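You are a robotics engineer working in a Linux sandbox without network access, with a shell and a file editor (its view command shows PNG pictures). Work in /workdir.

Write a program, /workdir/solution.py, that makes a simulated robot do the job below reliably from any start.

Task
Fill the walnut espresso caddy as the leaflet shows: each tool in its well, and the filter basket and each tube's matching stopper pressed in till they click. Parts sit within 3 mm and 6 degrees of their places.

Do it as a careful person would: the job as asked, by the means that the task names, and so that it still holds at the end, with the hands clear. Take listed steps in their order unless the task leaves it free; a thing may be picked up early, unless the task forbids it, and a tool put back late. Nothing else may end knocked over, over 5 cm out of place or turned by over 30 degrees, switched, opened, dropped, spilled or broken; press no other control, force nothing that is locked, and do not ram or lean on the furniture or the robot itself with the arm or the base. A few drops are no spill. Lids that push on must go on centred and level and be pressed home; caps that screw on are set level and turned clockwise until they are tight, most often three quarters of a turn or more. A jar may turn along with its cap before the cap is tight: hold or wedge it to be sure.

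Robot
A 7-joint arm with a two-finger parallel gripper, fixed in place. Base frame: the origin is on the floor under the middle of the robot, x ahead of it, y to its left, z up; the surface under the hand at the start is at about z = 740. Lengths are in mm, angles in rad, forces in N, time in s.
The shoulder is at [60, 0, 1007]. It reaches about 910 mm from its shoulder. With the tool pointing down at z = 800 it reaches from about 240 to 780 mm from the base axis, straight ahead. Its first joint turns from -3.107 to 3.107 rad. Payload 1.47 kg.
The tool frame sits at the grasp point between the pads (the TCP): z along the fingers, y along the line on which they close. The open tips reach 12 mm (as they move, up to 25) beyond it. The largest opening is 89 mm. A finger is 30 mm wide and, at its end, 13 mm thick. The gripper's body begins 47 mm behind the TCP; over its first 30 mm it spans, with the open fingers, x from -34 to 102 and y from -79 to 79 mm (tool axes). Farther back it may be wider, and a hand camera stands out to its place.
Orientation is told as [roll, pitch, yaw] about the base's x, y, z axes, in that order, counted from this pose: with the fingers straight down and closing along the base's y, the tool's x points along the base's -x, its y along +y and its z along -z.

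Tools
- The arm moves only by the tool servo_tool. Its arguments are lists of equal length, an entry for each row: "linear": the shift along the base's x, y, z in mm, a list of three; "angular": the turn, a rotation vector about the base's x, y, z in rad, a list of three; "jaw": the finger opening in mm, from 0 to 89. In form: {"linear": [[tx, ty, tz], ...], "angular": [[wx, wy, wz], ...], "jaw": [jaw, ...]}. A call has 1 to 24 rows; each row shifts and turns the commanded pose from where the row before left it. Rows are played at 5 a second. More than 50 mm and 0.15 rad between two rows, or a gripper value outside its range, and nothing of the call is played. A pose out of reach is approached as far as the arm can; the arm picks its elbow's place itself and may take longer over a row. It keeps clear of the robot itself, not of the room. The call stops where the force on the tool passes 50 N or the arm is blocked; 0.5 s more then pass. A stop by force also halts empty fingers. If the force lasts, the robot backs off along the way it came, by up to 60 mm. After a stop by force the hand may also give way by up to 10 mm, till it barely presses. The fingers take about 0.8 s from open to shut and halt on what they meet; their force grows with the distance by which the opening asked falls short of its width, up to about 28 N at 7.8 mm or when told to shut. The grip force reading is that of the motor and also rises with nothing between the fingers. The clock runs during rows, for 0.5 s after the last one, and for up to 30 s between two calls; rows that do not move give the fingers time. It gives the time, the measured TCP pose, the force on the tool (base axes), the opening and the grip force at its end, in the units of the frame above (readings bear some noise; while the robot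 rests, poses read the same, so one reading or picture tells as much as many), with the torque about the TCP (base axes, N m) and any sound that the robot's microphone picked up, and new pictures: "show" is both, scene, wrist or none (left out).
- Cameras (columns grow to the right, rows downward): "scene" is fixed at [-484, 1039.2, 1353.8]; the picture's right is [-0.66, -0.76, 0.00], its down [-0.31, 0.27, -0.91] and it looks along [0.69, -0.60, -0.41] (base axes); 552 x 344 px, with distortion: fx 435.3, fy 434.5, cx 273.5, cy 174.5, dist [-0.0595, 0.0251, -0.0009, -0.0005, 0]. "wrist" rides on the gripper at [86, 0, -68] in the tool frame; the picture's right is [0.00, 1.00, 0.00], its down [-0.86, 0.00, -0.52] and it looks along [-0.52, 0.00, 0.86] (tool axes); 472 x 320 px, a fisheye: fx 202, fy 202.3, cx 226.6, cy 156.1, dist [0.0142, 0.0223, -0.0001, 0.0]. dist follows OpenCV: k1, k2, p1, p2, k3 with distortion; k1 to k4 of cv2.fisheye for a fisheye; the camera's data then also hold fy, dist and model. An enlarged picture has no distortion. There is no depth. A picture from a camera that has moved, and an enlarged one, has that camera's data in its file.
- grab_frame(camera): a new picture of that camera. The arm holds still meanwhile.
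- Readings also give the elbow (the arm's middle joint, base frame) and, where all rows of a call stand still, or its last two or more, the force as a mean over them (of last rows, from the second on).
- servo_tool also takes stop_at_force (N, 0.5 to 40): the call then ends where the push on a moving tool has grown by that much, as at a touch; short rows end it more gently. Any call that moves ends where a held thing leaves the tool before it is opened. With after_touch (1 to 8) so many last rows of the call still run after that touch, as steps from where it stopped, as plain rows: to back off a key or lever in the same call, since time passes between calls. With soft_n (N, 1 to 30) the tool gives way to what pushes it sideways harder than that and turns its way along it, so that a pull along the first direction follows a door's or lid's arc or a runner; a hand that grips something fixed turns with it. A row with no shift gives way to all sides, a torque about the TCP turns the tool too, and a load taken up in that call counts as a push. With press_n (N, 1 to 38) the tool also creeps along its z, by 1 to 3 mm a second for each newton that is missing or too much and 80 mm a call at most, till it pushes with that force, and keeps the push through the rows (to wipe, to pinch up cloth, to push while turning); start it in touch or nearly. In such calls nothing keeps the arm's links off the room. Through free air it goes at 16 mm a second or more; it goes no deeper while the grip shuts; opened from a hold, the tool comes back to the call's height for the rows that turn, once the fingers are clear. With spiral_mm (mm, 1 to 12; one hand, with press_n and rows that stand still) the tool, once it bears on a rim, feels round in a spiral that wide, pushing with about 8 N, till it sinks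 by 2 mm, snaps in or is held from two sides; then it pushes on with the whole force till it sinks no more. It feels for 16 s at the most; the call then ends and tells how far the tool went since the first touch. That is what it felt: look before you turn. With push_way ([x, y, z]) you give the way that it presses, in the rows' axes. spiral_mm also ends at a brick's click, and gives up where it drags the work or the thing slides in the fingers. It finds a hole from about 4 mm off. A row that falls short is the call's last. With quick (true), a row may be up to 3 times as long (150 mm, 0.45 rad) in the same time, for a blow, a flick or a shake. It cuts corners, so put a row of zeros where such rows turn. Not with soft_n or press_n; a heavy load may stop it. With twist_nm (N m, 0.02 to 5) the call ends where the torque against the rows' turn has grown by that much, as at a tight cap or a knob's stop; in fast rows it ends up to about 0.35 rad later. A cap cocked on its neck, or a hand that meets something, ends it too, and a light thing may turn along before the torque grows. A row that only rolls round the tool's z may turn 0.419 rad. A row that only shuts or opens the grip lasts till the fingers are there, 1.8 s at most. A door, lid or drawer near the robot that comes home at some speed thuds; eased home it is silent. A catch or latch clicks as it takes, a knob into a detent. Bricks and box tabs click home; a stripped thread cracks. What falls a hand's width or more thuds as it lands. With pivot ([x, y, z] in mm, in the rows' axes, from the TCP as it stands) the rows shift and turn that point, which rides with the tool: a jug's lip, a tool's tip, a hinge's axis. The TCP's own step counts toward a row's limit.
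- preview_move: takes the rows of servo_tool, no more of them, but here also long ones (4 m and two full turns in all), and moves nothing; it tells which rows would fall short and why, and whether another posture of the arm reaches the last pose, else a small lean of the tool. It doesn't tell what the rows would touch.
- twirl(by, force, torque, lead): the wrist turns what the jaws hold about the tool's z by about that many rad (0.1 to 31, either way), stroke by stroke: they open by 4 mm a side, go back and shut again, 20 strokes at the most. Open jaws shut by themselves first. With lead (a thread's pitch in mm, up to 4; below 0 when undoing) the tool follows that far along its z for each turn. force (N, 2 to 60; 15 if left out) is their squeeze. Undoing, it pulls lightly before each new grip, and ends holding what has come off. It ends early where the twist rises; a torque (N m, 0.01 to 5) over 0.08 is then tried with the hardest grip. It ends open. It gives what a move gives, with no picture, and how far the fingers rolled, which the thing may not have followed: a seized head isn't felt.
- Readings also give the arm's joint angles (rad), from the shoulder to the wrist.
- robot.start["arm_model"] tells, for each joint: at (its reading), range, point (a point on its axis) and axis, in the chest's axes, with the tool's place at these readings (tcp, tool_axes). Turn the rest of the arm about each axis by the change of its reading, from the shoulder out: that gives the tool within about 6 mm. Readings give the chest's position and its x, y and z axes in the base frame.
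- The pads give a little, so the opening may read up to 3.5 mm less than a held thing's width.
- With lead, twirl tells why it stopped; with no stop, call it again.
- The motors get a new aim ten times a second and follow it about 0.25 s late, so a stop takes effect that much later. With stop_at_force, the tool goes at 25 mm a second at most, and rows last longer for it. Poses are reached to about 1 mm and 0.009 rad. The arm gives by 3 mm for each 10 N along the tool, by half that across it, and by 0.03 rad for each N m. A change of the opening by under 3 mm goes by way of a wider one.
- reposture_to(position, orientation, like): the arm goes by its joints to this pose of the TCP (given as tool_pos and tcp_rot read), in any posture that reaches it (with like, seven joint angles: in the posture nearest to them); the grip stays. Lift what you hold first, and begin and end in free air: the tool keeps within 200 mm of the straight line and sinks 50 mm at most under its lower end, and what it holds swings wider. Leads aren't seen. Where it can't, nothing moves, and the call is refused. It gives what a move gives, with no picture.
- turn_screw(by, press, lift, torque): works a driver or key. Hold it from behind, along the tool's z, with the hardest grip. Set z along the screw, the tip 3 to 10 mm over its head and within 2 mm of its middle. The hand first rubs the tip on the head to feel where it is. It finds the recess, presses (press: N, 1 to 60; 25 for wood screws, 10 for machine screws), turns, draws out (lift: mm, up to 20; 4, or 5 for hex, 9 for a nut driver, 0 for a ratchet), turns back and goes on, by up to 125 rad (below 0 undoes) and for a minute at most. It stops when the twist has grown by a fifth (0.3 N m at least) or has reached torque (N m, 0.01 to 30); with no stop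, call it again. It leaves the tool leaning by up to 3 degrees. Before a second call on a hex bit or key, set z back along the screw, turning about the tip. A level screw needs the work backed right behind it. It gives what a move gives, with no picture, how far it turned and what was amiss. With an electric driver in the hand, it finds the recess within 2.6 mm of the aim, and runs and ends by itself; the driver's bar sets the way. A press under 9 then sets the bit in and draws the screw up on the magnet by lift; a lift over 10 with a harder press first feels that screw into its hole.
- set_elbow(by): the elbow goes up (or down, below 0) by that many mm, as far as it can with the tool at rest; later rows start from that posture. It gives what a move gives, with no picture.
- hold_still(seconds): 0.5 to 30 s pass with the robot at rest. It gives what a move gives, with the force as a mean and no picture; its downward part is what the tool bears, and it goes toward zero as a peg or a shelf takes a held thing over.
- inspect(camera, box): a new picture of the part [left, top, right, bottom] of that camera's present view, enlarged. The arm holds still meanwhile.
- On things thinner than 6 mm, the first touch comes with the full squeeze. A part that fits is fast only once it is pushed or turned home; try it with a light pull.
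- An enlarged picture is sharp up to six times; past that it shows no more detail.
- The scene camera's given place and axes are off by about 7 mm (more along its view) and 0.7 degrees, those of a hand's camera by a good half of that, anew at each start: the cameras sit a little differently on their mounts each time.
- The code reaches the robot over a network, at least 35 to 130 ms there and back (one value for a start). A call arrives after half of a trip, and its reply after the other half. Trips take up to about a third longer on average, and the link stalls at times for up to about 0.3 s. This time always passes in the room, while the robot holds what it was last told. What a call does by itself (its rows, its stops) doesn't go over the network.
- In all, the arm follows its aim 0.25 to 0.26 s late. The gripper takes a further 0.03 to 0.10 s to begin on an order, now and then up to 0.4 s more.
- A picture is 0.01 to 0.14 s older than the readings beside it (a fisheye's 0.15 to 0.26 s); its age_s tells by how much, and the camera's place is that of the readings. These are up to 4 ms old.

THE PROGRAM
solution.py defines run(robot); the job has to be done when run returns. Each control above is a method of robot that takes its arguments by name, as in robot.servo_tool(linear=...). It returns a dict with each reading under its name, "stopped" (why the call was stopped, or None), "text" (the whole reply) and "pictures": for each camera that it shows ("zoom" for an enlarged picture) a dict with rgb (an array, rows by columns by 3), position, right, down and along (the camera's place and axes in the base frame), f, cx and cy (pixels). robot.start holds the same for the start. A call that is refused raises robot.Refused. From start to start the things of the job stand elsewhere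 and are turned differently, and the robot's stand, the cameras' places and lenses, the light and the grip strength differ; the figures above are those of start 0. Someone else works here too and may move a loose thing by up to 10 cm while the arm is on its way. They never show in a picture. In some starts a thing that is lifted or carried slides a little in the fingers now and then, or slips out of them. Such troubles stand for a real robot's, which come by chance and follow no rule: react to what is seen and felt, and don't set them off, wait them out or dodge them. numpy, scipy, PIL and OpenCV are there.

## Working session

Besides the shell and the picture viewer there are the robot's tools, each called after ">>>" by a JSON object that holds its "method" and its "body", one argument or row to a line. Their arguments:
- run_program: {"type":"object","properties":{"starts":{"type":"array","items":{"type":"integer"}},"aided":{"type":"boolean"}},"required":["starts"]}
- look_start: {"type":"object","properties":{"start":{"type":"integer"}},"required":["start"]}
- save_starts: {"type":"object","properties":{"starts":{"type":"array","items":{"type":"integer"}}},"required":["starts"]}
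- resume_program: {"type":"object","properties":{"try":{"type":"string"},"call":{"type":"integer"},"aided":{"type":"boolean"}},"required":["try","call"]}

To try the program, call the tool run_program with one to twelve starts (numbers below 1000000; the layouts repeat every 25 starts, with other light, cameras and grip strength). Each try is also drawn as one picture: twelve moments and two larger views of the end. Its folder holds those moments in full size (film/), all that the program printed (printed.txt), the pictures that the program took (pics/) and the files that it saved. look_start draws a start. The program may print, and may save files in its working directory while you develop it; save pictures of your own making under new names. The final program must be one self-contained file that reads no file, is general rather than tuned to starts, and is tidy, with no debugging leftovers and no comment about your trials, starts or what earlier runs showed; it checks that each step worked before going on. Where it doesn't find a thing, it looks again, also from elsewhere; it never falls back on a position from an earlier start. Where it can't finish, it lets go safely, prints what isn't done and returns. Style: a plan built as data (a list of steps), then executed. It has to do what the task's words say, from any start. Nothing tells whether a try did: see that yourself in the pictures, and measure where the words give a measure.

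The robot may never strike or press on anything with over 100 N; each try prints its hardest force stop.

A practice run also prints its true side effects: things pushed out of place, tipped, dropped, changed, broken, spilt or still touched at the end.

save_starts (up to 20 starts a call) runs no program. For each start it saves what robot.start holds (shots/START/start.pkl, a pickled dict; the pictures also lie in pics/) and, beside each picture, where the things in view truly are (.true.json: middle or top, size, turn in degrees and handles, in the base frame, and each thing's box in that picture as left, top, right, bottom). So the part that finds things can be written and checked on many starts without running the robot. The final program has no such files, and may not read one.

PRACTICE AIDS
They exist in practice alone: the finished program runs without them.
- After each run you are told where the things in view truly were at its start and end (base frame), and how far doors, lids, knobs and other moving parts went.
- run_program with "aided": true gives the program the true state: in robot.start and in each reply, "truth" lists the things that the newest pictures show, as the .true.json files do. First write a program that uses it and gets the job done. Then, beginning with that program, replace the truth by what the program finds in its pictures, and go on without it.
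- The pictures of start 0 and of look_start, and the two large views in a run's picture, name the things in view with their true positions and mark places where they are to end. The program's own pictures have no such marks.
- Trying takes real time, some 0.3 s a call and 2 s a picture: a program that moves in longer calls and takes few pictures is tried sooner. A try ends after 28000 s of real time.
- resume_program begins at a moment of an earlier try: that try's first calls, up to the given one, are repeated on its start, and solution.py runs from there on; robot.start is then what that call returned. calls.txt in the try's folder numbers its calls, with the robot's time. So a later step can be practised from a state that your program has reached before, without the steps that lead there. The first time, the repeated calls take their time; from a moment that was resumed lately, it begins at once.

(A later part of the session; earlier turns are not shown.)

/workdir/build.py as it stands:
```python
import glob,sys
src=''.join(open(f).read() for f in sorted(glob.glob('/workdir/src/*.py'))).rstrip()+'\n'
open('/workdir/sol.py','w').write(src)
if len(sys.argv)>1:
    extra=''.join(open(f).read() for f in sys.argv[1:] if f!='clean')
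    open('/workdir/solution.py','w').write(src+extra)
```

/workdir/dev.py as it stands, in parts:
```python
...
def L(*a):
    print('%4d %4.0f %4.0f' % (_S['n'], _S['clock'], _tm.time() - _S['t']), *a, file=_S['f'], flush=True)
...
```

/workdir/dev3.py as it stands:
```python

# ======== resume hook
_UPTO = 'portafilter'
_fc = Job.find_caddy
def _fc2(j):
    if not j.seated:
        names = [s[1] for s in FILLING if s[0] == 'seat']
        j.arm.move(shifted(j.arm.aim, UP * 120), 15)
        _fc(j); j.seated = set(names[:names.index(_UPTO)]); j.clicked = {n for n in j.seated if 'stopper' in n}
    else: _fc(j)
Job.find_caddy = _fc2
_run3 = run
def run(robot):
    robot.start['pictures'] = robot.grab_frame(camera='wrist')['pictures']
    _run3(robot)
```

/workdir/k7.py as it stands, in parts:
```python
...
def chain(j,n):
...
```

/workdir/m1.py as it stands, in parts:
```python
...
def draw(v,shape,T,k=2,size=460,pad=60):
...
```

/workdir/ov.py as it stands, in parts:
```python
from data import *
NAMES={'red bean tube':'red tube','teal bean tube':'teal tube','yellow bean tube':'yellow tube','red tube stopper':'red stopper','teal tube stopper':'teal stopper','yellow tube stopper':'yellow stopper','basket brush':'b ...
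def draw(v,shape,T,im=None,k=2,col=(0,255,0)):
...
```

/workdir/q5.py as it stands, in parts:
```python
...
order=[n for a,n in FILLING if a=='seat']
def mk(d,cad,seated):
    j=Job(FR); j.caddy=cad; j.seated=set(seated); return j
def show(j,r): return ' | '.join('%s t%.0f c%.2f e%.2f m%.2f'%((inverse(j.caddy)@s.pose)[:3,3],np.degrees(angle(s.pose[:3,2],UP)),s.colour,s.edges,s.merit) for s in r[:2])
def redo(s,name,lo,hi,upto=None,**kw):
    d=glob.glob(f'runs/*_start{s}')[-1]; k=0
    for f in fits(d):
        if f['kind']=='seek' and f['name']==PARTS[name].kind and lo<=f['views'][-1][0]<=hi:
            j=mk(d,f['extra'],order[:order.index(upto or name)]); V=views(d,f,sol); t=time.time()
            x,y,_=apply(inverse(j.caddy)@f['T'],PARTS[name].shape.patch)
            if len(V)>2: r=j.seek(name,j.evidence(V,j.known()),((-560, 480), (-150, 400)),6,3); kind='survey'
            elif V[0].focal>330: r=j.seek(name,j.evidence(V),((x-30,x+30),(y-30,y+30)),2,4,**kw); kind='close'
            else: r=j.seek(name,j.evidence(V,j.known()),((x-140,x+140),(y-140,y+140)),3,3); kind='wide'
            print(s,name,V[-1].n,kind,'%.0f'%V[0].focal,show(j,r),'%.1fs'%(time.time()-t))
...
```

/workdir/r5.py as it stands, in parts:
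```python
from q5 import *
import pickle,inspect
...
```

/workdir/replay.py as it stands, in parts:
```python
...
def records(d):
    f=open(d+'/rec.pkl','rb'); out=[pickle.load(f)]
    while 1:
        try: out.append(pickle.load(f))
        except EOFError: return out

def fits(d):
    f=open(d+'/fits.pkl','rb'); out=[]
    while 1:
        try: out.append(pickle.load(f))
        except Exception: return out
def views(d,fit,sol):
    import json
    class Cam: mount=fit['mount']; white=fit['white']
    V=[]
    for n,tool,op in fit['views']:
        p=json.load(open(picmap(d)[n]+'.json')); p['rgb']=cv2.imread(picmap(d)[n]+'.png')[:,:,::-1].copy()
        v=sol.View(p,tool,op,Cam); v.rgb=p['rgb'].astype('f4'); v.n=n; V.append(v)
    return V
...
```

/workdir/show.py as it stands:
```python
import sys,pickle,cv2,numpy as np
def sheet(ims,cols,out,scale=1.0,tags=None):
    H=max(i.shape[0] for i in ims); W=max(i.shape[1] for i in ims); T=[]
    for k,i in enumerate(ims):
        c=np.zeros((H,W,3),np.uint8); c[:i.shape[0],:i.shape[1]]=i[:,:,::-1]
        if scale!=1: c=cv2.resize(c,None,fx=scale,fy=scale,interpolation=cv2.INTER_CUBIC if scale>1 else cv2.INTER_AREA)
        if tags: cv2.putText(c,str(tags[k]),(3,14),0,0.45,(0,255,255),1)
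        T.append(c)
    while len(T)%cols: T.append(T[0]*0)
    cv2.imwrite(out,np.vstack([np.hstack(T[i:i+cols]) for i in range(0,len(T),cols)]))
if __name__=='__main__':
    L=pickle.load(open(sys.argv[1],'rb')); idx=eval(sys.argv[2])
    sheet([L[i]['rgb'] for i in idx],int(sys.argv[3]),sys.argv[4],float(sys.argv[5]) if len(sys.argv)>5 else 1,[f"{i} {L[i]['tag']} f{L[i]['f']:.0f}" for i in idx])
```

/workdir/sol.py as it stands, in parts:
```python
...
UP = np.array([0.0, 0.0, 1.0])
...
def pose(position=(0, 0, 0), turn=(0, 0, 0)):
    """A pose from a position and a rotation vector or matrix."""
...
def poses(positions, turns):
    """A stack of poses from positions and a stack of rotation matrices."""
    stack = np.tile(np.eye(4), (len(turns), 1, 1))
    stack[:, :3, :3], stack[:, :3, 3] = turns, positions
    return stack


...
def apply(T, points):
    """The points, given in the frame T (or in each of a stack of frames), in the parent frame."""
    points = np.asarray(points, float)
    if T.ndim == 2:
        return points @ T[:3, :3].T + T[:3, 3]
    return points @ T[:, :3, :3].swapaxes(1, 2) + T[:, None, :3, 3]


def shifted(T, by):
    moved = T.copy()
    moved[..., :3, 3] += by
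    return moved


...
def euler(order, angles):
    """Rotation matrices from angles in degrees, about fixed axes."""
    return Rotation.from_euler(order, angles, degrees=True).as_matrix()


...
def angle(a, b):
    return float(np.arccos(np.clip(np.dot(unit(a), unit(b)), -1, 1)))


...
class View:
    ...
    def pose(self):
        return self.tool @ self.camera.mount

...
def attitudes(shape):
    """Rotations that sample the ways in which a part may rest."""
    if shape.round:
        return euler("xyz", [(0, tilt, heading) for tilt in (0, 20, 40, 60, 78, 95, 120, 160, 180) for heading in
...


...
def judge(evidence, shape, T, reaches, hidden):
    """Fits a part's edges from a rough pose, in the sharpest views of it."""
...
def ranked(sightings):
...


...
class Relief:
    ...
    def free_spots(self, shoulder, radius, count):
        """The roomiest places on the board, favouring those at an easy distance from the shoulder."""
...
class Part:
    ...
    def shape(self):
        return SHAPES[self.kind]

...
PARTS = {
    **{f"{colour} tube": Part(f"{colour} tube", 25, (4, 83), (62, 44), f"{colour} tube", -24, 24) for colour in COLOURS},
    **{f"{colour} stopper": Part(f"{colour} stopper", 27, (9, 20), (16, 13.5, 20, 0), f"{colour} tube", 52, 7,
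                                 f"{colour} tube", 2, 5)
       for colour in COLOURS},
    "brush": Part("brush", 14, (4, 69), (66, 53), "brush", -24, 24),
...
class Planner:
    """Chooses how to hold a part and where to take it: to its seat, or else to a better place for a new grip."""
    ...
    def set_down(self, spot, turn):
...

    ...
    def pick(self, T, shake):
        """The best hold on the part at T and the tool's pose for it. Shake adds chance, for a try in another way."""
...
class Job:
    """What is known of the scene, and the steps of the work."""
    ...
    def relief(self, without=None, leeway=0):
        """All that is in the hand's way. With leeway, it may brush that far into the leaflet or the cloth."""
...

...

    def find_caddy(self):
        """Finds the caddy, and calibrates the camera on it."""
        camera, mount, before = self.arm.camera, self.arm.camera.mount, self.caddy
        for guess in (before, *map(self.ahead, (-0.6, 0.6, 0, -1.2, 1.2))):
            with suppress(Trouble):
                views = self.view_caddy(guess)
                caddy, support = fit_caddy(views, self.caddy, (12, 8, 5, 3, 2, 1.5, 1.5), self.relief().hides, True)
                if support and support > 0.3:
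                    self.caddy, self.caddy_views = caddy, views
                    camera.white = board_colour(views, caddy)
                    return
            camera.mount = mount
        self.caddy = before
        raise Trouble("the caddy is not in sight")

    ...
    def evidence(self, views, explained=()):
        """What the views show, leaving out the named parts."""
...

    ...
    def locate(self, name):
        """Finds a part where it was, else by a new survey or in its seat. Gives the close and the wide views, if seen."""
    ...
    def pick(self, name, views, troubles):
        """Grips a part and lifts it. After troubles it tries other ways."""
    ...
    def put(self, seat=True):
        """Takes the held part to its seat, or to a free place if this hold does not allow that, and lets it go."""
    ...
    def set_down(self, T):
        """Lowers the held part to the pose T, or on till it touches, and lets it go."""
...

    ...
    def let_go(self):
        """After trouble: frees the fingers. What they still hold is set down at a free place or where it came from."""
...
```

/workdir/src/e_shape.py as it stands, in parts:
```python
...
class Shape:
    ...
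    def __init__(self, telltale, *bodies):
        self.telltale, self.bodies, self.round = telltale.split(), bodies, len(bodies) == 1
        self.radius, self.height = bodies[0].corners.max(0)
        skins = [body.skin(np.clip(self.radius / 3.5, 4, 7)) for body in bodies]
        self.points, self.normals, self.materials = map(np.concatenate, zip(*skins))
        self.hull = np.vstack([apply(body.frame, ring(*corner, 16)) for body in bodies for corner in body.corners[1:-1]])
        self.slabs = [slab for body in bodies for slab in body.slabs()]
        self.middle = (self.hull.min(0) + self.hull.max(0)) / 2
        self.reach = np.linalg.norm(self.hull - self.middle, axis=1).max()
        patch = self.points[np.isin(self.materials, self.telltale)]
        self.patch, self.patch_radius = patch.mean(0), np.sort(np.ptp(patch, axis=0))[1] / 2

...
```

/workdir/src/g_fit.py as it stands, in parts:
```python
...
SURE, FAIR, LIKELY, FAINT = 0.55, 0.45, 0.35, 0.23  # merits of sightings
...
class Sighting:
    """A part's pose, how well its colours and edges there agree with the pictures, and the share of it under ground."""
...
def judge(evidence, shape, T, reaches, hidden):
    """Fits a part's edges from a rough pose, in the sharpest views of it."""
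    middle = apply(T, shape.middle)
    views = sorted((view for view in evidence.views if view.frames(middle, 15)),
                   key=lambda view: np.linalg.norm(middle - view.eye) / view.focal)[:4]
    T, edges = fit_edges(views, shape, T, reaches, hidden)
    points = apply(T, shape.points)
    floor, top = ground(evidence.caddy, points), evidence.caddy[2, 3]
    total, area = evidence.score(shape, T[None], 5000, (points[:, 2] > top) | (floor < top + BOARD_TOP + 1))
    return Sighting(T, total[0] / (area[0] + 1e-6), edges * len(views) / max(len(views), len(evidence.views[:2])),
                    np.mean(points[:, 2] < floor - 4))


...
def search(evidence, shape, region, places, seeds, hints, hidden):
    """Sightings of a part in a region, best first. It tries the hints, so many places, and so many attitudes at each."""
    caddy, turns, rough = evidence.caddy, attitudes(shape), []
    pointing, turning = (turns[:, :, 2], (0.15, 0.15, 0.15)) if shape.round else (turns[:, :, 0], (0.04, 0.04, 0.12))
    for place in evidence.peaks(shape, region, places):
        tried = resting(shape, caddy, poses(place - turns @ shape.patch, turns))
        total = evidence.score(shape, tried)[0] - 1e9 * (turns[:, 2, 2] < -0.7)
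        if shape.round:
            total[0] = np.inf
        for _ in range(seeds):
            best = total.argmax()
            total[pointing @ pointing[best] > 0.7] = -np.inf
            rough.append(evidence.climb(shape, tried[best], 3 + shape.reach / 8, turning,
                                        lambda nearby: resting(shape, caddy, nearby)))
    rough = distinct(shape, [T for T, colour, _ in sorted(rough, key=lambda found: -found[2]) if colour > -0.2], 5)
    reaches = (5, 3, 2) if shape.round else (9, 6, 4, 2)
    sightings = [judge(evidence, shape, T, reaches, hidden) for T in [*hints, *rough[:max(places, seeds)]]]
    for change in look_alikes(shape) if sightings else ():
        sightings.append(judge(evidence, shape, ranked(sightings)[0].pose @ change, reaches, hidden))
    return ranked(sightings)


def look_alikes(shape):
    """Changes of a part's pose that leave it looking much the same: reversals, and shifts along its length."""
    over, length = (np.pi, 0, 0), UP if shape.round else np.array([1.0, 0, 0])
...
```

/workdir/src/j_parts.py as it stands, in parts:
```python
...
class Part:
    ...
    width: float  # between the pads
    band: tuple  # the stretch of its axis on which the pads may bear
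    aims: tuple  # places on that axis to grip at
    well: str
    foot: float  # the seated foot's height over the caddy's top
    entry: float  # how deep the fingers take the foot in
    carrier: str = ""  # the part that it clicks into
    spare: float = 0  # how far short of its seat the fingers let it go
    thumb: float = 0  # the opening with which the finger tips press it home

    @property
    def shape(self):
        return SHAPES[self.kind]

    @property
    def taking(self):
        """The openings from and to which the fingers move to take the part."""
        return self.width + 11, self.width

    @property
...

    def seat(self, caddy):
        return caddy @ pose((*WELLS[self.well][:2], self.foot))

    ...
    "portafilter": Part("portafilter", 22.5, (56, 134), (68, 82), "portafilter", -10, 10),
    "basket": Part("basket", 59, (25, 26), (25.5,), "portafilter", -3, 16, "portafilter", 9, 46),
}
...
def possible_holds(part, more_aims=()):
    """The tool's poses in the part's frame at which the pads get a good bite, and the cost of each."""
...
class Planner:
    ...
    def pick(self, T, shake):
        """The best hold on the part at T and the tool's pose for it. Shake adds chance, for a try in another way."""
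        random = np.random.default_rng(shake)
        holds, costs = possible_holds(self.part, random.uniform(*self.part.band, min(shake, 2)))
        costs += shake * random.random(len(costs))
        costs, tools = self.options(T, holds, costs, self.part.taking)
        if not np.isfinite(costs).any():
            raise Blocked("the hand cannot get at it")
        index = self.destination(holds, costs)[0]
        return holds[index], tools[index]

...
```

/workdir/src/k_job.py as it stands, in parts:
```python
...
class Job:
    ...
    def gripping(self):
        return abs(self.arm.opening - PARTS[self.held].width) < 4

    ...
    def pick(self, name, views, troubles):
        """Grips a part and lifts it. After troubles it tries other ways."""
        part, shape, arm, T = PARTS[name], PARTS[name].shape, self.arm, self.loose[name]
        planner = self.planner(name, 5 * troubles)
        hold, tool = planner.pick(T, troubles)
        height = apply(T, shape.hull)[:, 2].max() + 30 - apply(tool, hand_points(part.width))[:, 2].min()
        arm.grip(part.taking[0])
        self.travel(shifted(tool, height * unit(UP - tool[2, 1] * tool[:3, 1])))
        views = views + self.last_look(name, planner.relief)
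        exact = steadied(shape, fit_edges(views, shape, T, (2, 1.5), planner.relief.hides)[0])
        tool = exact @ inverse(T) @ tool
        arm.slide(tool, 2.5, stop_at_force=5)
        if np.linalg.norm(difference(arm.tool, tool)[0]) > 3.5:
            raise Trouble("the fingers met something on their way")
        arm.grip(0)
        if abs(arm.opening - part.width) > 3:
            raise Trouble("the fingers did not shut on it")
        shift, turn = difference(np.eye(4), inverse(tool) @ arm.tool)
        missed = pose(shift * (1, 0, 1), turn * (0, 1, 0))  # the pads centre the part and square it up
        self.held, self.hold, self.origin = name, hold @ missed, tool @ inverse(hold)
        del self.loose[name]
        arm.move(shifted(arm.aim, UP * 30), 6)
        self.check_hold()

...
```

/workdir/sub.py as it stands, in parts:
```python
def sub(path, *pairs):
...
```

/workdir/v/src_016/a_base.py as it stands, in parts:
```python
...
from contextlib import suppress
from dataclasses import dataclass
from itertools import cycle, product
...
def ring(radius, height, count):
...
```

View /workdir/v/a.png

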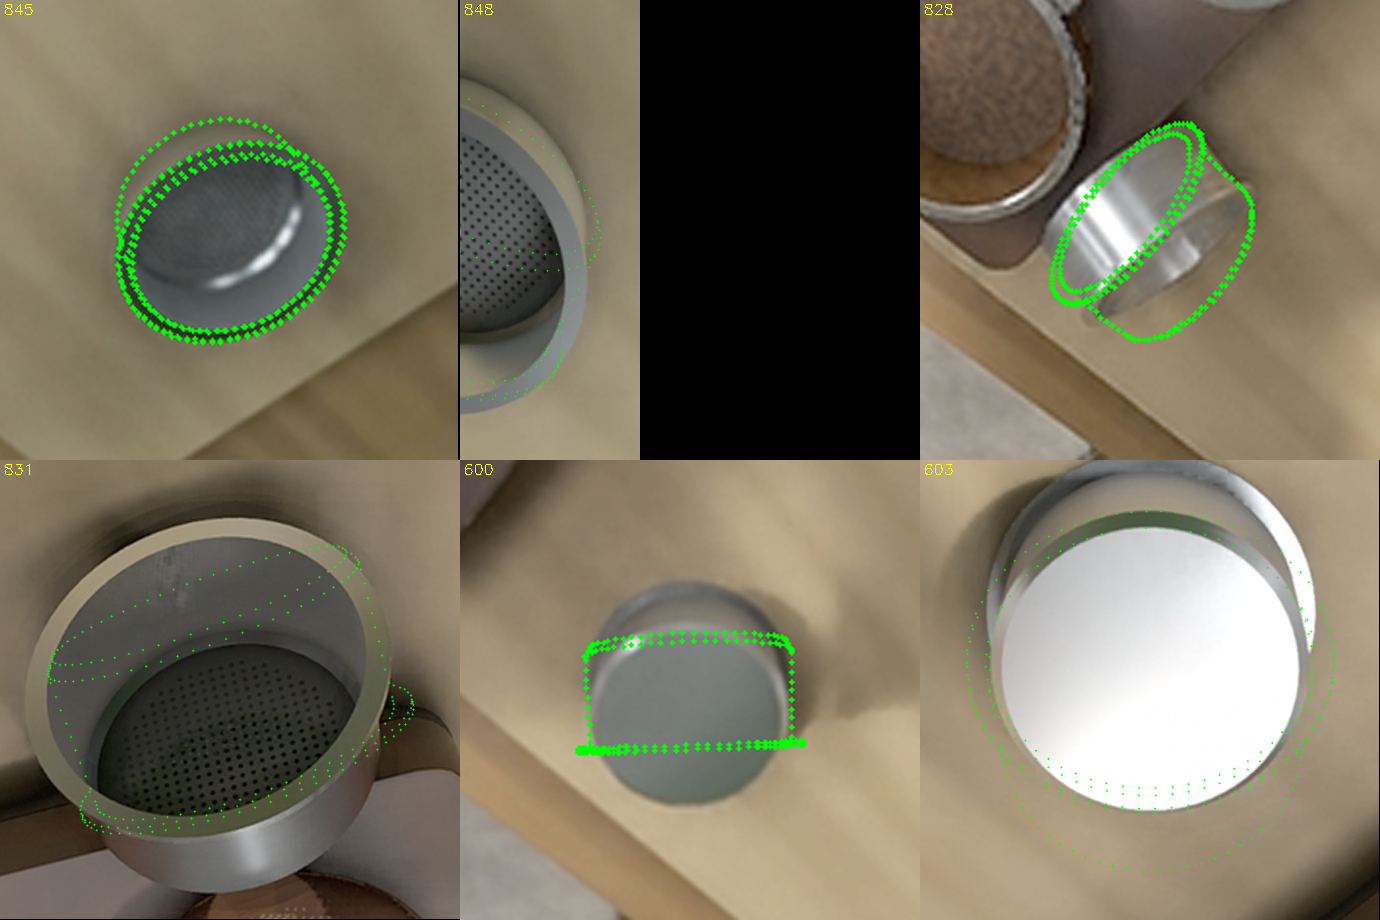

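```bash
cd /workdir; cat > r7.py <<'E'
from q5 import *
def test(s,name,lo,hi,reaches,n=4):
    d=glob.glob(f'runs/*_start{s}')[-1]; R=records(d); k=0
    for f in fits(d):
        if f['kind']=='seek' and f['name']==PARTS[name].kind and lo<=f['views'][-1][0]<=hi and len(f['views'])==2:
            V=views(d,f,sol)
            if V[0].focal<330: continue
            j=mk(d,f['extra'],order[:order.index(name)]); shape=PARTS[name].shape; ev=j.evidence(V); hid=j.relief(name).hides
            t=time.time(); turns=attitudes(shape); m=apply(f['T'],shape.middle)
            r=ranked([judge(ev,shape,T,reaches,hid) for T in poses(m-turns@shape.middle,turns)])
            tr=[x for x in R[V[-1].n][2]['truth'] if 'filter basket' in x['name']][0]
            print(s,V[-1].n,len(turns),'start off',m-tr['centre'],'%.0fs'%(time.time()-t),[('%.0f'%np.linalg.norm(apply(x.pose,shape.middle)-tr['centre']),'t%.0f c%.2f e%.2f m%.2f'%(np.degrees(angle(x.pose[:3,2],UP)),x.colour,x.edges,x.merit)) for x in r[:3]])
            k+=1
            if k>=n: return
re=eval(sys.argv[1])
test(261,'basket',830,1000,re,6); test(290,'basket',594,700,re,6)
E
sed -i 's/^from q5 import \*/from q5 import *\nimport sys/' r7.py; (python3 r7.py "(9,6,4,2)" > v/a.txt & python3 r7.py "(14,9,6,4,2)" > v/b.txt; wait); cat v/a.txt; echo; cat v/b.txt
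```

```text
261 831 119 start off [ 2.6 -5.  -2.9] 31s [('7', 't85 c0.60 e0.26 m0.50'), ('9', 't84 c0.53 e0.26 m0.47'), ('8', 't86 c0.63 e0.22 m0.46')]
261 839 119 start off [ 4.8 -1.5 -2.1] 29s [('9', 't94 c0.61 e0.28 m0.51'), ('8', 't86 c0.62 e0.26 m0.50'), ('8', 't86 c0.63 e0.26 m0.49')]
261 847 119 start off [ 4.5 -3.8 -4.3] 33s [('9', 't94 c0.64 e0.30 m0.53'), ('8', 't86 c0.62 e0.25 m0.49'), ('8', 't83 c0.52 e0.25 m0.49')]
261 899 119 start off [ 3.   0.5 24.2] 34s [('27', 't91 c0.49 e0.23 m0.48'), ('24', 't90 c0.39 e0.22 m0.41'), ('22', 't84 c0.38 e0.23 m0.40')]
261 907 119 start off [ 5.8 -2.1 -2.6] 33s [('9', 't95 c0.58 e0.30 m0.53'), ('9', 't87 c0.61 e0.27 m0.51'), ('8', 't86 c0.66 e0.26 m0.49')]
261 915 119 start off [ 5.3 -1.2 -2.7] 29s [('9', 't95 c0.59 e0.28 m0.51'), ('8', 't86 c0.65 e0.26 m0.50'), ('8', 't85 c0.62 e0.25 m0.50')]
290 595 119 start off [-11.2   5.7  16.6] 25s [('1', 't180 c0.00 e0.71 m0.66'), ('1', 't179 c0.00 e0.70 m0.65'), ('1', 't174 c0.00 e0.61 m0.56')]
290 603 119 start off [-0.1  4.9  9.6] 30s [('1', 't180 c0.00 e0.72 m0.67'), ('1', 't180 c0.00 e0.72 m0.67'), ('1', 't180 c0.00 e0.71 m0.66')]
290 611 119 start off [-0.   5.7  7.3] 30s [('1', 't180 c0.00 e0.69 m0.64'), ('1', 't180 c0.00 e0.69 m0.64'), ('1', 't180 c0.00 e0.69 m0.64')]
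290 655 119 start off [-0.3  5.5  9.7] 27s [('1', 't180 c0.00 e0.69 m0.64'), ('1', 't180 c0.00 e0.69 m0.64'), ('1', 't180 c0.00 e0.68 m0.63')]
290 663 119 start off [-1.   4.8 11.6] 22s [('1', 't180 c0.00 e0.72 m0.67'), ('1', 't180 c0.00 e0.72 m0.67'), ('1', 't180 c0.00 e0.72 m0.67')]
290 671 119 start off [4.2 6.2 8.1] 24s [('1', 't180 c0.00 e0.67 m0.62'), ('1', 't180 c0.00 e0.67 m0.62'), ('1', 't180 c0.00 e0.67 m0.62')]

261 831 119 start off [ 2.6 -5.  -2.9] 38s [('9', 't90 c0.69 e0.25 m0.49'), ('9', 't84 c0.53 e0.26 m0.46'), ('8', 't80 c0.45 e0.25 m0.45')]
261 839 119 start off [ 4.8 -1.5 -2.1] 40s [('9', 't95 c0.57 e0.30 m0.53'), ('8', 't86 c0.63 e0.26 m0.50'), ('8', 't86 c0.62 e0.25 m0.50')]
261 847 119 start off [ 4.5 -3.8 -4.3] 40s [('9', 't95 c0.65 e0.28 m0.51'), ('9', 't89 c0.67 e0.26 m0.50'), ('8', 't85 c0.62 e0.25 m0.50')]
261 899 119 start off [ 3.   0.5 24.2] 42s [('26', 't89 c0.52 e0.22 m0.47'), ('1', 't121 c0.00 e0.46 m0.41'), ('1', 't121 c0.00 e0.45 m0.40')]
261 907 119 start off [ 5.8 -2.1 -2.6] 38s [('9', 't95 c0.56 e0.29 m0.52'), ('9', 't86 c0.62 e0.26 m0.50'), ('8', 't87 c0.67 e0.25 m0.49')]
261 915 119 start off [ 5.3 -1.2 -2.7] 36s [('8', 't86 c0.62 e0.26 m0.50'), ('9', 't95 c0.60 e0.28 m0.50'), ('8', 't88 c0.67 e0.26 m0.50')]
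290 595 119 start off [-11.2   5.7  16.6] 31s [('1', 't180 c0.00 e0.72 m0.67'), ('1', 't180 c0.00 e0.72 m0.67'), ('1', 't180 c0.00 e0.71 m0.66')]
290 603 119 start off [-0.1  4.9  9.6] 35s [('1', 't180 c0.00 e0.72 m0.67'), ('1', 't180 c0.00 e0.72 m0.67'), ('1', 't180 c0.00 e0.71 m0.66')]
290 611 119 start off [-0.   5.7  7.3] 30s [('1', 't180 c0.00 e0.69 m0.64'), ('1', 't180 c0.00 e0.69 m0.64'), ('1', 't180 c0.00 e0.69 m0.64')]
290 655 119 start off [-0.3  5.5  9.7] 27s [('1', 't180 c0.00 e0.69 m0.64'), ('1', 't180 c0.00 e0.69 m0.64'), ('1', 't180 c0.00 e0.69 m0.64')]
290 663 119 start off [-1.   4.8 11.6] 26s [('1', 't180 c0.00 e0.72 m0.67'), ('1', 't180 c0.00 e0.72 m0.67'), ('1', 't180 c0.00 e0.72 m0.67')]
290 671 119 start off [4.2 6.2 8.1] 28s [('1', 't180 c0.00 e0.67 m0.62'), ('1', 't180 c0.00 e0.67 m0.62'), ('1', 't180 c0.00 e0.67 m0.62')]
```

```bash
cd /workdir; cat > r8.py <<'E'
from q5 import *
from m1 import draw
from show import sheet
s,name=261,'basket'
d=glob.glob(f'runs/*_start{s}')[-1]; R=records(d); ims=[]
for f in fits(d):
    if f['kind']=='seek' and f['name']==name and f['views'][-1][0] in (831,839):
        V=views(d,f,sol)
        j=mk(d,f['extra'],order[:order.index(name)]); shape=PARTS[name].shape; ev=j.evidence(V); hid=j.relief(name).hides
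        turns=attitudes(shape); tr=[x for x in R[V[-1].n][2]['truth'] if 'filter basket' in x['name']][0]; m=np.array(tr['centre'])
        r=sorted([judge(ev,shape,T,(9,6,4,2),hid) for T in poses(m-turns@shape.middle,turns)],key=lambda x:-x.edges)
        print([('%.0f'%np.linalg.norm(apply(x.pose,shape.middle)-m),'t%.0f c%.2f e%.2f s%.2f'%(np.degrees(angle(x.pose[:3,2],UP)),x.colour,x.edges,x.sunk)) for x in r[:6]])
        ims+=[draw(v,shape,r[0].pose) for v in V]
sheet(ims,4,'v/a.png')
E
python3 r8.py
```

```text
[('1', 't57 c-0.50 e0.62 s0.00'), ('1', 't57 c-0.52 e0.62 s0.00'), ('1', 't57 c-0.53 e0.62 s0.00'), ('1', 't57 c-0.48 e0.62 s0.00'), ('1', 't57 c-0.51 e0.62 s0.00'), ('1', 't57 c-0.51 e0.62 s0.00')]
[('1', 't57 c-0.53 e0.65 s0.00'), ('1', 't57 c-0.55 e0.65 s0.00'), ('1', 't57 c-0.55 e0.65 s0.00'), ('1', 't57 c-0.54 e0.65 s0.00'), ('1', 't57 c-0.55 e0.65 s0.00'), ('1', 't57 c-0.53 e0.65 s0.00')]
```

View /workdir/v/a.png

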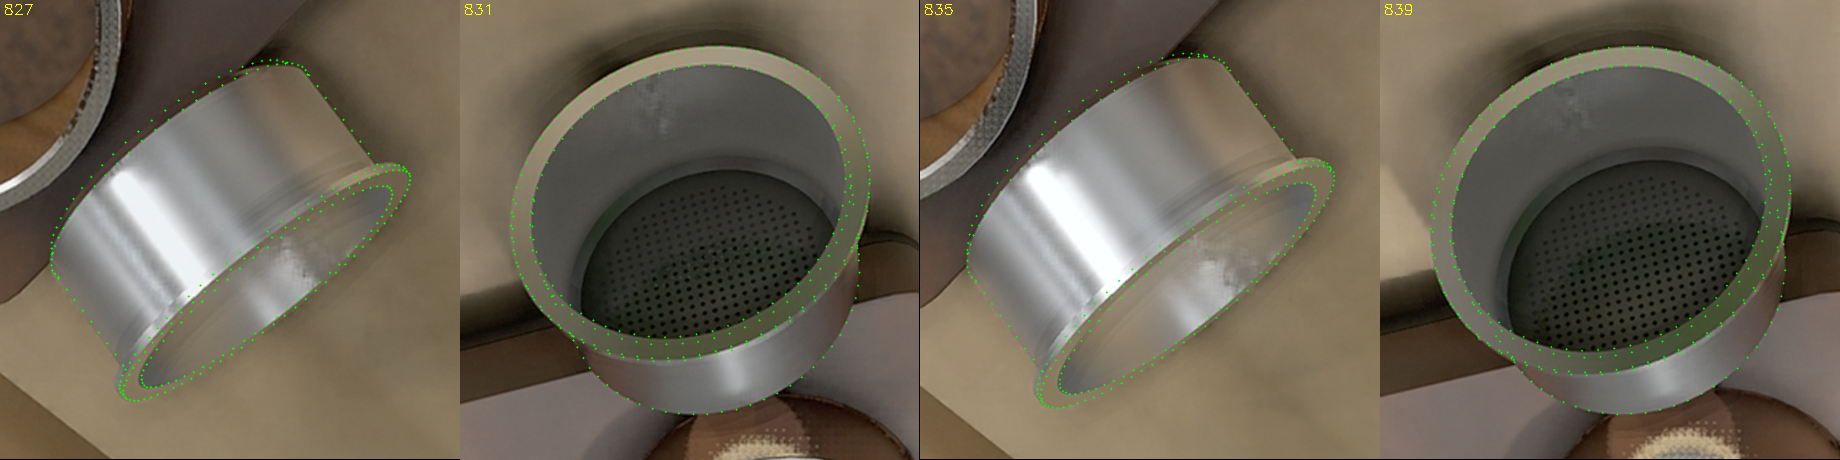

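```bash
cd /workdir; python3 - <<'E'
from sub import sub
sub('a_base.py',('from dataclasses import dataclass','from dataclasses import dataclass, replace'))
sub('e_shape.py',('''        self.hull = np.vstack([apply(body.frame, ring(*corner, 16))''','''        self.mirror = set(self.materials) <= {"chrome", "steel"}  # its colours may be those of anything about it
        self.hull = np.vstack([apply(body.frame, ring(*corner, 16))'''))
sub('g_fit.py',('''    return Sighting(T, total[0] / (area[0] + 1e-6), edges * len(views) / max(len(views), len(evidence.views[:2])),
                    np.mean(points[:, 2] < floor - 4))''','''    colour = max(total[0] / (area[0] + 1e-6), 0 if shape.mirror else -1)
    edges *= len(views) / max(len(views), len(evidence.views[:2]))
    return Sighting(T, colour, edges, np.mean(points[:, 2] < floor - 4))'''),
('''hidden))
    return ranked(sightings)
''','''hidden))
    if shape.mirror and sightings and ranked(sightings)[0].merit < SURE:
        tried = poses(apply(ranked(sightings)[0].pose, shape.middle) - turns @ shape.middle, turns)
        sightings += [judge(evidence, shape, T, (9, 6, 4, 2), hidden) for T in tried[::2]]
    return ranked(sightings)
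'''))
sub('j_parts.py',('''press it home

''','''press it home
    lip: float = 0  # how much wider than its body it is where it is gripped

'''),
('''    def seat(self, caddy):''','''    def fills(self, opening, margin):
        """Whether the fingers, shut to that opening, may have the part between them."""
        return self.width - self.lip - margin < opening < self.width + margin

    def as_it_lies(self, T):
        """The part as the fingers can take it at the pose T: a lip that is on the ground leaves them only the body."""
        return replace(self, width=self.width - self.lip, band=(4, 20), aims=(8,)) if self.lip and T[2, 2] < -0.9 else self

    def seat(self, caddy):'''),
('"portafilter", 9, 46)','"portafilter", 9, 46, 6)'),
('''        random = np.random.default_rng(shake)
        holds, costs = possible_holds(self.part, random.uniform(*self.part.band, min(shake, 2)))''','''        random, part = np.random.default_rng(shake), self.part.as_it_lies(T)
        holds, costs = possible_holds(part, random.uniform(*part.band, min(shake, 2)))'''))
sub('k_job.py',('return abs(self.arm.opening - PARTS[self.held].width) < 4','return PARTS[self.held].fills(self.arm.opening, 4)'),
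('if abs(arm.opening - part.width) > 3:','if not part.fills(arm.opening, 3):'))
E
sed -i "s/_UPTO = 'portafilter'/_UPTO = 'basket'/" dev3.py; python3 build.py dev.py dev3.py; grep -n -A6 "DROP basket" runs/018_start290/trace.txt runs/016_start261/trace.txt | cut -c1-150
```

```text
runs/018_start290/trace.txt:179: 582 1017 1395 DROP basket u0.51 [164.7 -47.7  42.1] t0.2
runs/018_start290/trace.txt-180- 585 1022 1398 TROUBLE dropped for a test
runs/018_start290/trace.txt-181- 587 1024 1400   release [164.8 -47.7   0.1] t0.2
runs/018_start290/trace.txt-182- 596 1034 1414   seek basket 2 [211.6 -47.7  -7.1] t53.4 c0.57 e0.14 | next 8 c0.56 e0.13
runs/018_start290/trace.txt-183- 596 1034 1416   seek basket 2 [226.4 -36.3 -11.1] t59.4 c0.41 e0.23 | next 6 c0.19 e0.34
runs/018_start290/trace.txt-184- 604 1046 1431   seek basket 2 [221.2 -37.1 -12.6] t61.1 c0.38 e0.23 | next 10 c0.41 e0.16
runs/018_start290/trace.txt-185- 604 1046 1432   seek basket 2 [219.9 -35.7 -10.6] t64.1 c0.60 e0.26 | next 12 c0.49 e0.20
--
runs/016_start261/trace.txt:255: 818 1376 1656 DROP basket u0.74 [172.6 -23.5  61.5] t0.3
runs/016_start261/trace.txt-256- 821 1380 1658 TROUBLE dropped for a test
runs/016_start261/trace.txt-257- 823 1382 1659   release [172.6 -23.5   0.1] t0.3
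runs/016_start261/trace.txt-258- 832 1391 1671   seek basket 2 [197.  -35.2  -5.7] t82.8 c0.52 e0.22 | next 8 c0.23 e0.25
runs/016_start261/trace.txt-259- 832 1391 1673   seek basket 2 [197.8 -36.1  -3.9] t83.1 c0.49 e0.27 | next 9 c0.14 e0.25
runs/016_start261/trace.txt-260- 840 1404 1685   seek basket 2 [195.9 -31.4  -5.3] t81.2 c0.47 e0.23 | next 29 c0.46 e0.23
runs/016_start261/trace.txt-261- 840 1404 1687   seek basket 2 [194.  -38.6  -7.4] t77.8 c0.30 e0.30 | next 9 c0.22 e0.24
```

>>> {"method": "resume_program", "body": {
  "try": "018_start290",
  "call": 587
}}

```text
start 290: the program ran to its end; ended at 1343 s after 147 calls; force stops 0; side effects: none; picture: runs/023_start290/film.png
truly, at the start (base frame, mm): yellow bean tube middle [488.0, 376.0, 794.0], turned -79.0 degrees; red bean tube middle [387.0, 291.0, 794.0], turned -94.0 degrees; teal bean tube middle [721.0, 180.0, 794.0], turned 19.0 degrees; basket brush middle [660.0, 172.0, 806.0], turned -45.0 degrees; black dosing cup middle [239.0, 250.0, 781.0], turned 136.0 degrees; shot glass middle [455.0, 442.0, 780.0], turned 84.0 degrees; shot glass middle [831.0, 38.0, 780.0], turned 174.0 degrees; coffee tamper middle [369.0, 536.0, 782.0], turned -31.0 degrees; copper coffee leveller middle [182.0, 351.0, 763.0], turned -25.0 degrees; portafilter middle [768.0, -152.0, 766.0], turned -104.0 degrees; yellow tube stopper middle [434.0, 325.0, 762.0], turned -131.0 degrees; red tube stopper middle [371.0, 424.0, 762.0], turned -13.0 degrees; teal tube stopper middle [649.0, 250.0, 762.0], turned 101.0 degrees; filter basket middle [606.0, -105.0, 765.0], turned -134.0 degrees; walnut espresso caddy middle [503.0, 93.0, 774.0], turned -45.0 degrees
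truly, at the end (base frame, mm): yellow bean tube middle [496.0, 164.0, 800.0], turned -29.0 degrees; red bean tube middle [439.0, 220.0, 800.0], turned 38.0 degrees; teal bean tube middle [467.0, 192.0, 800.0], turned 134.0 degrees; basket brush middle [519.0, 133.0, 812.0], turned -104.0 degrees; black dosing cup middle [551.0, 101.0, 791.0], turned -71.0 degrees; shot glass middle [591.0, 61.0, 794.0], turned -40.0 degrees; shot glass middle [626.0, 27.0, 794.0], turned -77.0 degrees; coffee tamper middle [391.0, 156.0, 807.0], turned 88.0 degrees; copper coffee leveller middle [439.0, 108.0, 787.0], turned -26.0 degrees; portafilter middle [524.0, 22.0, 789.0], turned -44.0 degrees; yellow tube stopper middle [496.0, 164.0, 845.0], turned 45.0 degrees; red tube stopper middle [439.0, 220.0, 845.0], turned -173.0 degrees; teal tube stopper middle [467.0, 192.0, 845.0], turned -161.0 degrees; filter basket middle [562.0, -15.0, 792.0], turned 57.0 degrees; walnut espresso caddy middle [503.0, 93.0, 774.0], turned -45.0 degrees; espresso caddy board middle [547.0, 137.0, 756.0], turned -45.0 degrees
The caddy is filled.
```

>>> {"method": "resume_program", "body": {
  "try": "016_start261",
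  "call": 823
}}

```text
start 261: the program ran to its end; ended at 1753 s after 201 calls; force stops 0; side effects: none; picture: runs/024_start261/film.png
truly, at the start (base frame, mm): yellow bean tube middle [226.0, 346.0, 782.0], turned -108.0 degrees; red bean tube middle [690.0, 246.0, 794.0], turned -125.0 degrees; teal bean tube middle [321.0, 248.0, 782.0], turned 172.0 degrees; basket brush middle [624.0, 349.0, 806.0], turned -45.0 degrees; black dosing cup middle [297.0, 677.0, 769.0], turned -73.0 degrees; shot glass middle [295.0, 425.0, 780.0], turned -45.0 degrees; shot glass middle [742.0, 298.0, 780.0], turned -97.0 degrees; coffee tamper middle [443.0, 596.0, 789.0], turned 174.0 degrees; copper coffee leveller middle [211.0, 500.0, 769.0], turned 0.0 degrees; portafilter middle [763.0, 92.0, 766.0], turned -22.0 degrees; yellow tube stopper middle [409.0, 516.0, 762.0], turned 171.0 degrees; red tube stopper middle [521.0, 499.0, 762.0], turned -165.0 degrees; teal tube stopper middle [313.0, 531.0, 762.0], turned 161.0 degrees; filter basket middle [678.0, 6.0, 765.0], turned -55.0 degrees; walnut espresso caddy middle [468.0, 270.0, 774.0], turned -45.0 degrees
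truly, at the end (base frame, mm): yellow bean tube middle [460.0, 340.0, 800.0], turned 60.0 degrees; red bean tube middle [403.0, 397.0, 800.0], turned -175.0 degrees; teal bean tube middle [432.0, 369.0, 800.0], turned -93.0 degrees; basket brush middle [483.0, 309.0, 812.0], turned -15.0 degrees; black dosing cup middle [516.0, 277.0, 791.0], turned -165.0 degrees; shot glass middle [590.0, 204.0, 794.0], turned -135.0 degrees; shot glass middle [555.0, 238.0, 794.0], turned 47.0 degrees; coffee tamper middle [354.0, 332.0, 807.0], turned -70.0 degrees; copper coffee leveller middle [403.0, 284.0, 787.0], turned -39.0 degrees; portafilter middle [489.0, 199.0, 789.0], turned -46.0 degrees; yellow tube stopper middle [460.0, 340.0, 845.0], turned -129.0 degrees; red tube stopper middle [403.0, 397.0, 845.0], turned -161.0 degrees; teal tube stopper middle [432.0, 369.0, 845.0], turned 92.0 degrees; filter basket middle [526.0, 161.0, 792.0], turned 36.0 degrees; walnut espresso caddy middle [468.0, 270.0, 774.0], turned -45.0 degrees; espresso caddy board middle [511.0, 313.0, 756.0], turned -45.0 degrees
The caddy is filled.
```

```bash
cd /workdir; for d in runs/023_start290 runs/024_start261; do grep -v -E "recheck .* 4 c|caddy" $d/trace.txt | cut -c1-140; echo; done
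```

```text
  55 1109 1005 scenery [array([-237. ,  280.9]), array([232.1, 367.7])]
  55 1109 1032   seek basket 12 [165.1 -41.8  -5.3] t65.0 c0.00 e0.56 | next 33 c0.82 e0.27
  63 1149 1080   seek basket 2 [165.1 -41.6  -7.4] t65.0 c0.00 e0.74 | next 27 c0.00 e0.49
  71 1172 1124   seek basket 2 [165.  -41.4  -7.1] t65.0 c0.00 e0.73 | next 27 c0.00 e0.48
  71 1172 1129   plan b40 tilt 25 tight 0.3 [-7.4  0.  34.3]
  76 1192 1151   recheck basket 1 c0.07 e0.58 [ 2.1 -0.5  0. ] t0.2
  81 1202 1169    held c e0.69 dmid [-0. -0.  0.] drot [-0. -0.  0.] w 58.9
  86 1217 1198    held c e0.65 dmid [-0.  0.  0.] drot [0. 0. 0.] w 58.9
  89 1225 1212   release [-294.    -3.   -29.6] t0.0
  98 1237 1237   seek basket 2 [-293.7   -2.8  -29.6] t0.2 c0.94 e0.69 | next 5 c0.84 e0.46
  98 1237 1239   plan b0 tilt 0 tight 0.2 [ 0.   0.  41.5]
 103 1250 1255   recheck basket 1 c0.84 e0.66 [-0.2 -0.1 -0.2] t0.2
 108 1259 1271    held c e0.67 dmid [ 0. -0.  0.] drot [ 0. -0.  0.] w 59.0
 113 1269 1293    held c e0.66 dmid [-0. -0. -0.] drot [ 0.  0. -0.] w 59.0
 116 1279 1316    insert True [ 0.2 -0.2 -5.7] tilt 0 F [-0.3  0.2  1.1]
 117 1280 1318   release [118. -35.  -3.] t0.0
 126 1294 1342   recheck basket 2 c0.14 e0.54 [0.1 0.  1.2] t1.1
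 126 1294 1342 SEATED basket
 130 1306 1360    HEARD snap
 131 1307 1364 PRESSED basket
 146 1343 1416 END

  55 1460 1122 scenery [array([-227.1,  310.5]), array([230., 367.])]
  55 1460 1148   seek basket 12 [174.3 -19.1 -12.7] t46.0 c0.00 e0.62 | next 16 c0.56 e0.28
  63 1500 1177   seek basket 2 [174.6 -19.2 -13.1] t45.4 c0.00 e0.71 | next 26 c0.00 e0.41
  71 1518 1201   seek basket 2 [174.4 -18.9 -13.3] t45.3 c0.00 e0.63 | next 26 c0.00 e0.41
  71 1518 1203   plan b0 tilt 45 tight 0.3 [ 0.   0.  41.5]
  76 1530 1212   recheck basket 1 c0.00 e0.67 [ 0.2 -0.1  1.9] t0.3
  81 1540 1222    held c e0.71 dmid [-0. -0. -0.] drot [0. 0. 0.] w 58.5
  86 1549 1234    held c e0.71 dmid [-0. -0.  0.] drot [ 0. -0. -0.] w 58.5
  89 1559 1246    insert True [ 0.5 -0.  -6.6] tilt 0 F [-0.5  0.3  0.9]
  90 1560 1247   release [118. -35.  -3.] t0.0
  99 1571 1261   recheck basket 2 c0.10 e0.61 [0.1 0.2 1. ] t1.1
  99 1571 1261 SEATED basket
 103 1585 1273    HEARD snap
 104 1586 1275    STOP servo_tool stopped in row 4: the held thing left the tool; the commanded pose is now the measured one
 105 1588 1276 PRESSED basket
 126 1626 1314   recheck teal stopper 2 c-0.93 e0.30 [-0.2  1.4  0.4] t5.6
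 126 1626 1315   seek teal stopper 2 [-96.   44.8  28. ] t0.6 c-0.66 e0.73 | next 14 c-0.89 e0.63
 126 1626 1316   seek teal stopper 2 none
 162 1668 1368   seek teal stopper 12 [-294.    76.5  -29.6] t1.9 c0.94 e0.58 | next 7 c0.85 e0.50
 170 1696 1394   seek teal stopper 2 [-294.    76.1  -29.9] t0.3 c0.96 e0.75 | next 28 c0.93 e0.47
 170 1696 1403   plan b0 tilt 0 tight 0.4 [ 0.   0.  32.8]
 175 1716 1416   recheck teal stopper 1 c0.96 e0.78 [-0.4 -0.1 -0.6] t0.8
 180 1725 1424    held c e0.86 dmid [-0.  0.  0.] drot [0. 0. 0.] w 26.4
 185 1731 1433    held c e0.84 dmid [-0.  0. -0.] drot [0. 0. 0.] w 26.4
 187 1737 1439    HEARD snap
 188 1739 1442    insert True [ 0.3  0.5 -2. ] tilt 0 F [-0.3 -0.2  0.7]
 189 1740 1443   release [-95.  45.  52.] t0.0
 198 1749 1456   recheck teal stopper 2 c0.23 e0.74 [ 0.2  0.3 -0.4] t0.6
 198 1749 1456 SEATED teal stopper
 200 1753 1459 END
```

```bash
cd /workdir; cat > dev4.py <<'E'

# ======== flip test
FILLING = [("seat", "portafilter"), ("flip", "basket"), ("seat", "basket"), ("press", "basket")]
PLAN = [("find_caddy",), ("survey",), *FILLING]
def _flip(j, name):
    keep = Planner.seats, Planner.standing_places, Planner.lying_places
    for tilt, up in ((90, 0), (180, 16)):
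        def places(p):
            for spot in p.relief.free_spots(p.chain.shoulder, 50, 4):
                for h in range(0, 360, 45): yield shifted(p.set_down(spot, euler('yz', (tilt, h))), UP * up), 0
        Planner.seats = Planner.lying_places = lambda p: (); Planner.standing_places = places
        try:
            j.pick(name, j.locate(name)[0], 0); j.put(False)
        except Trouble: j.let_go()
    Planner.seats, Planner.standing_places, Planner.lying_places = keep
    L('FLIPPED')
Job.flip = _flip
E
python3 build.py dev.py dev4.py
```

```text
(no output)
```

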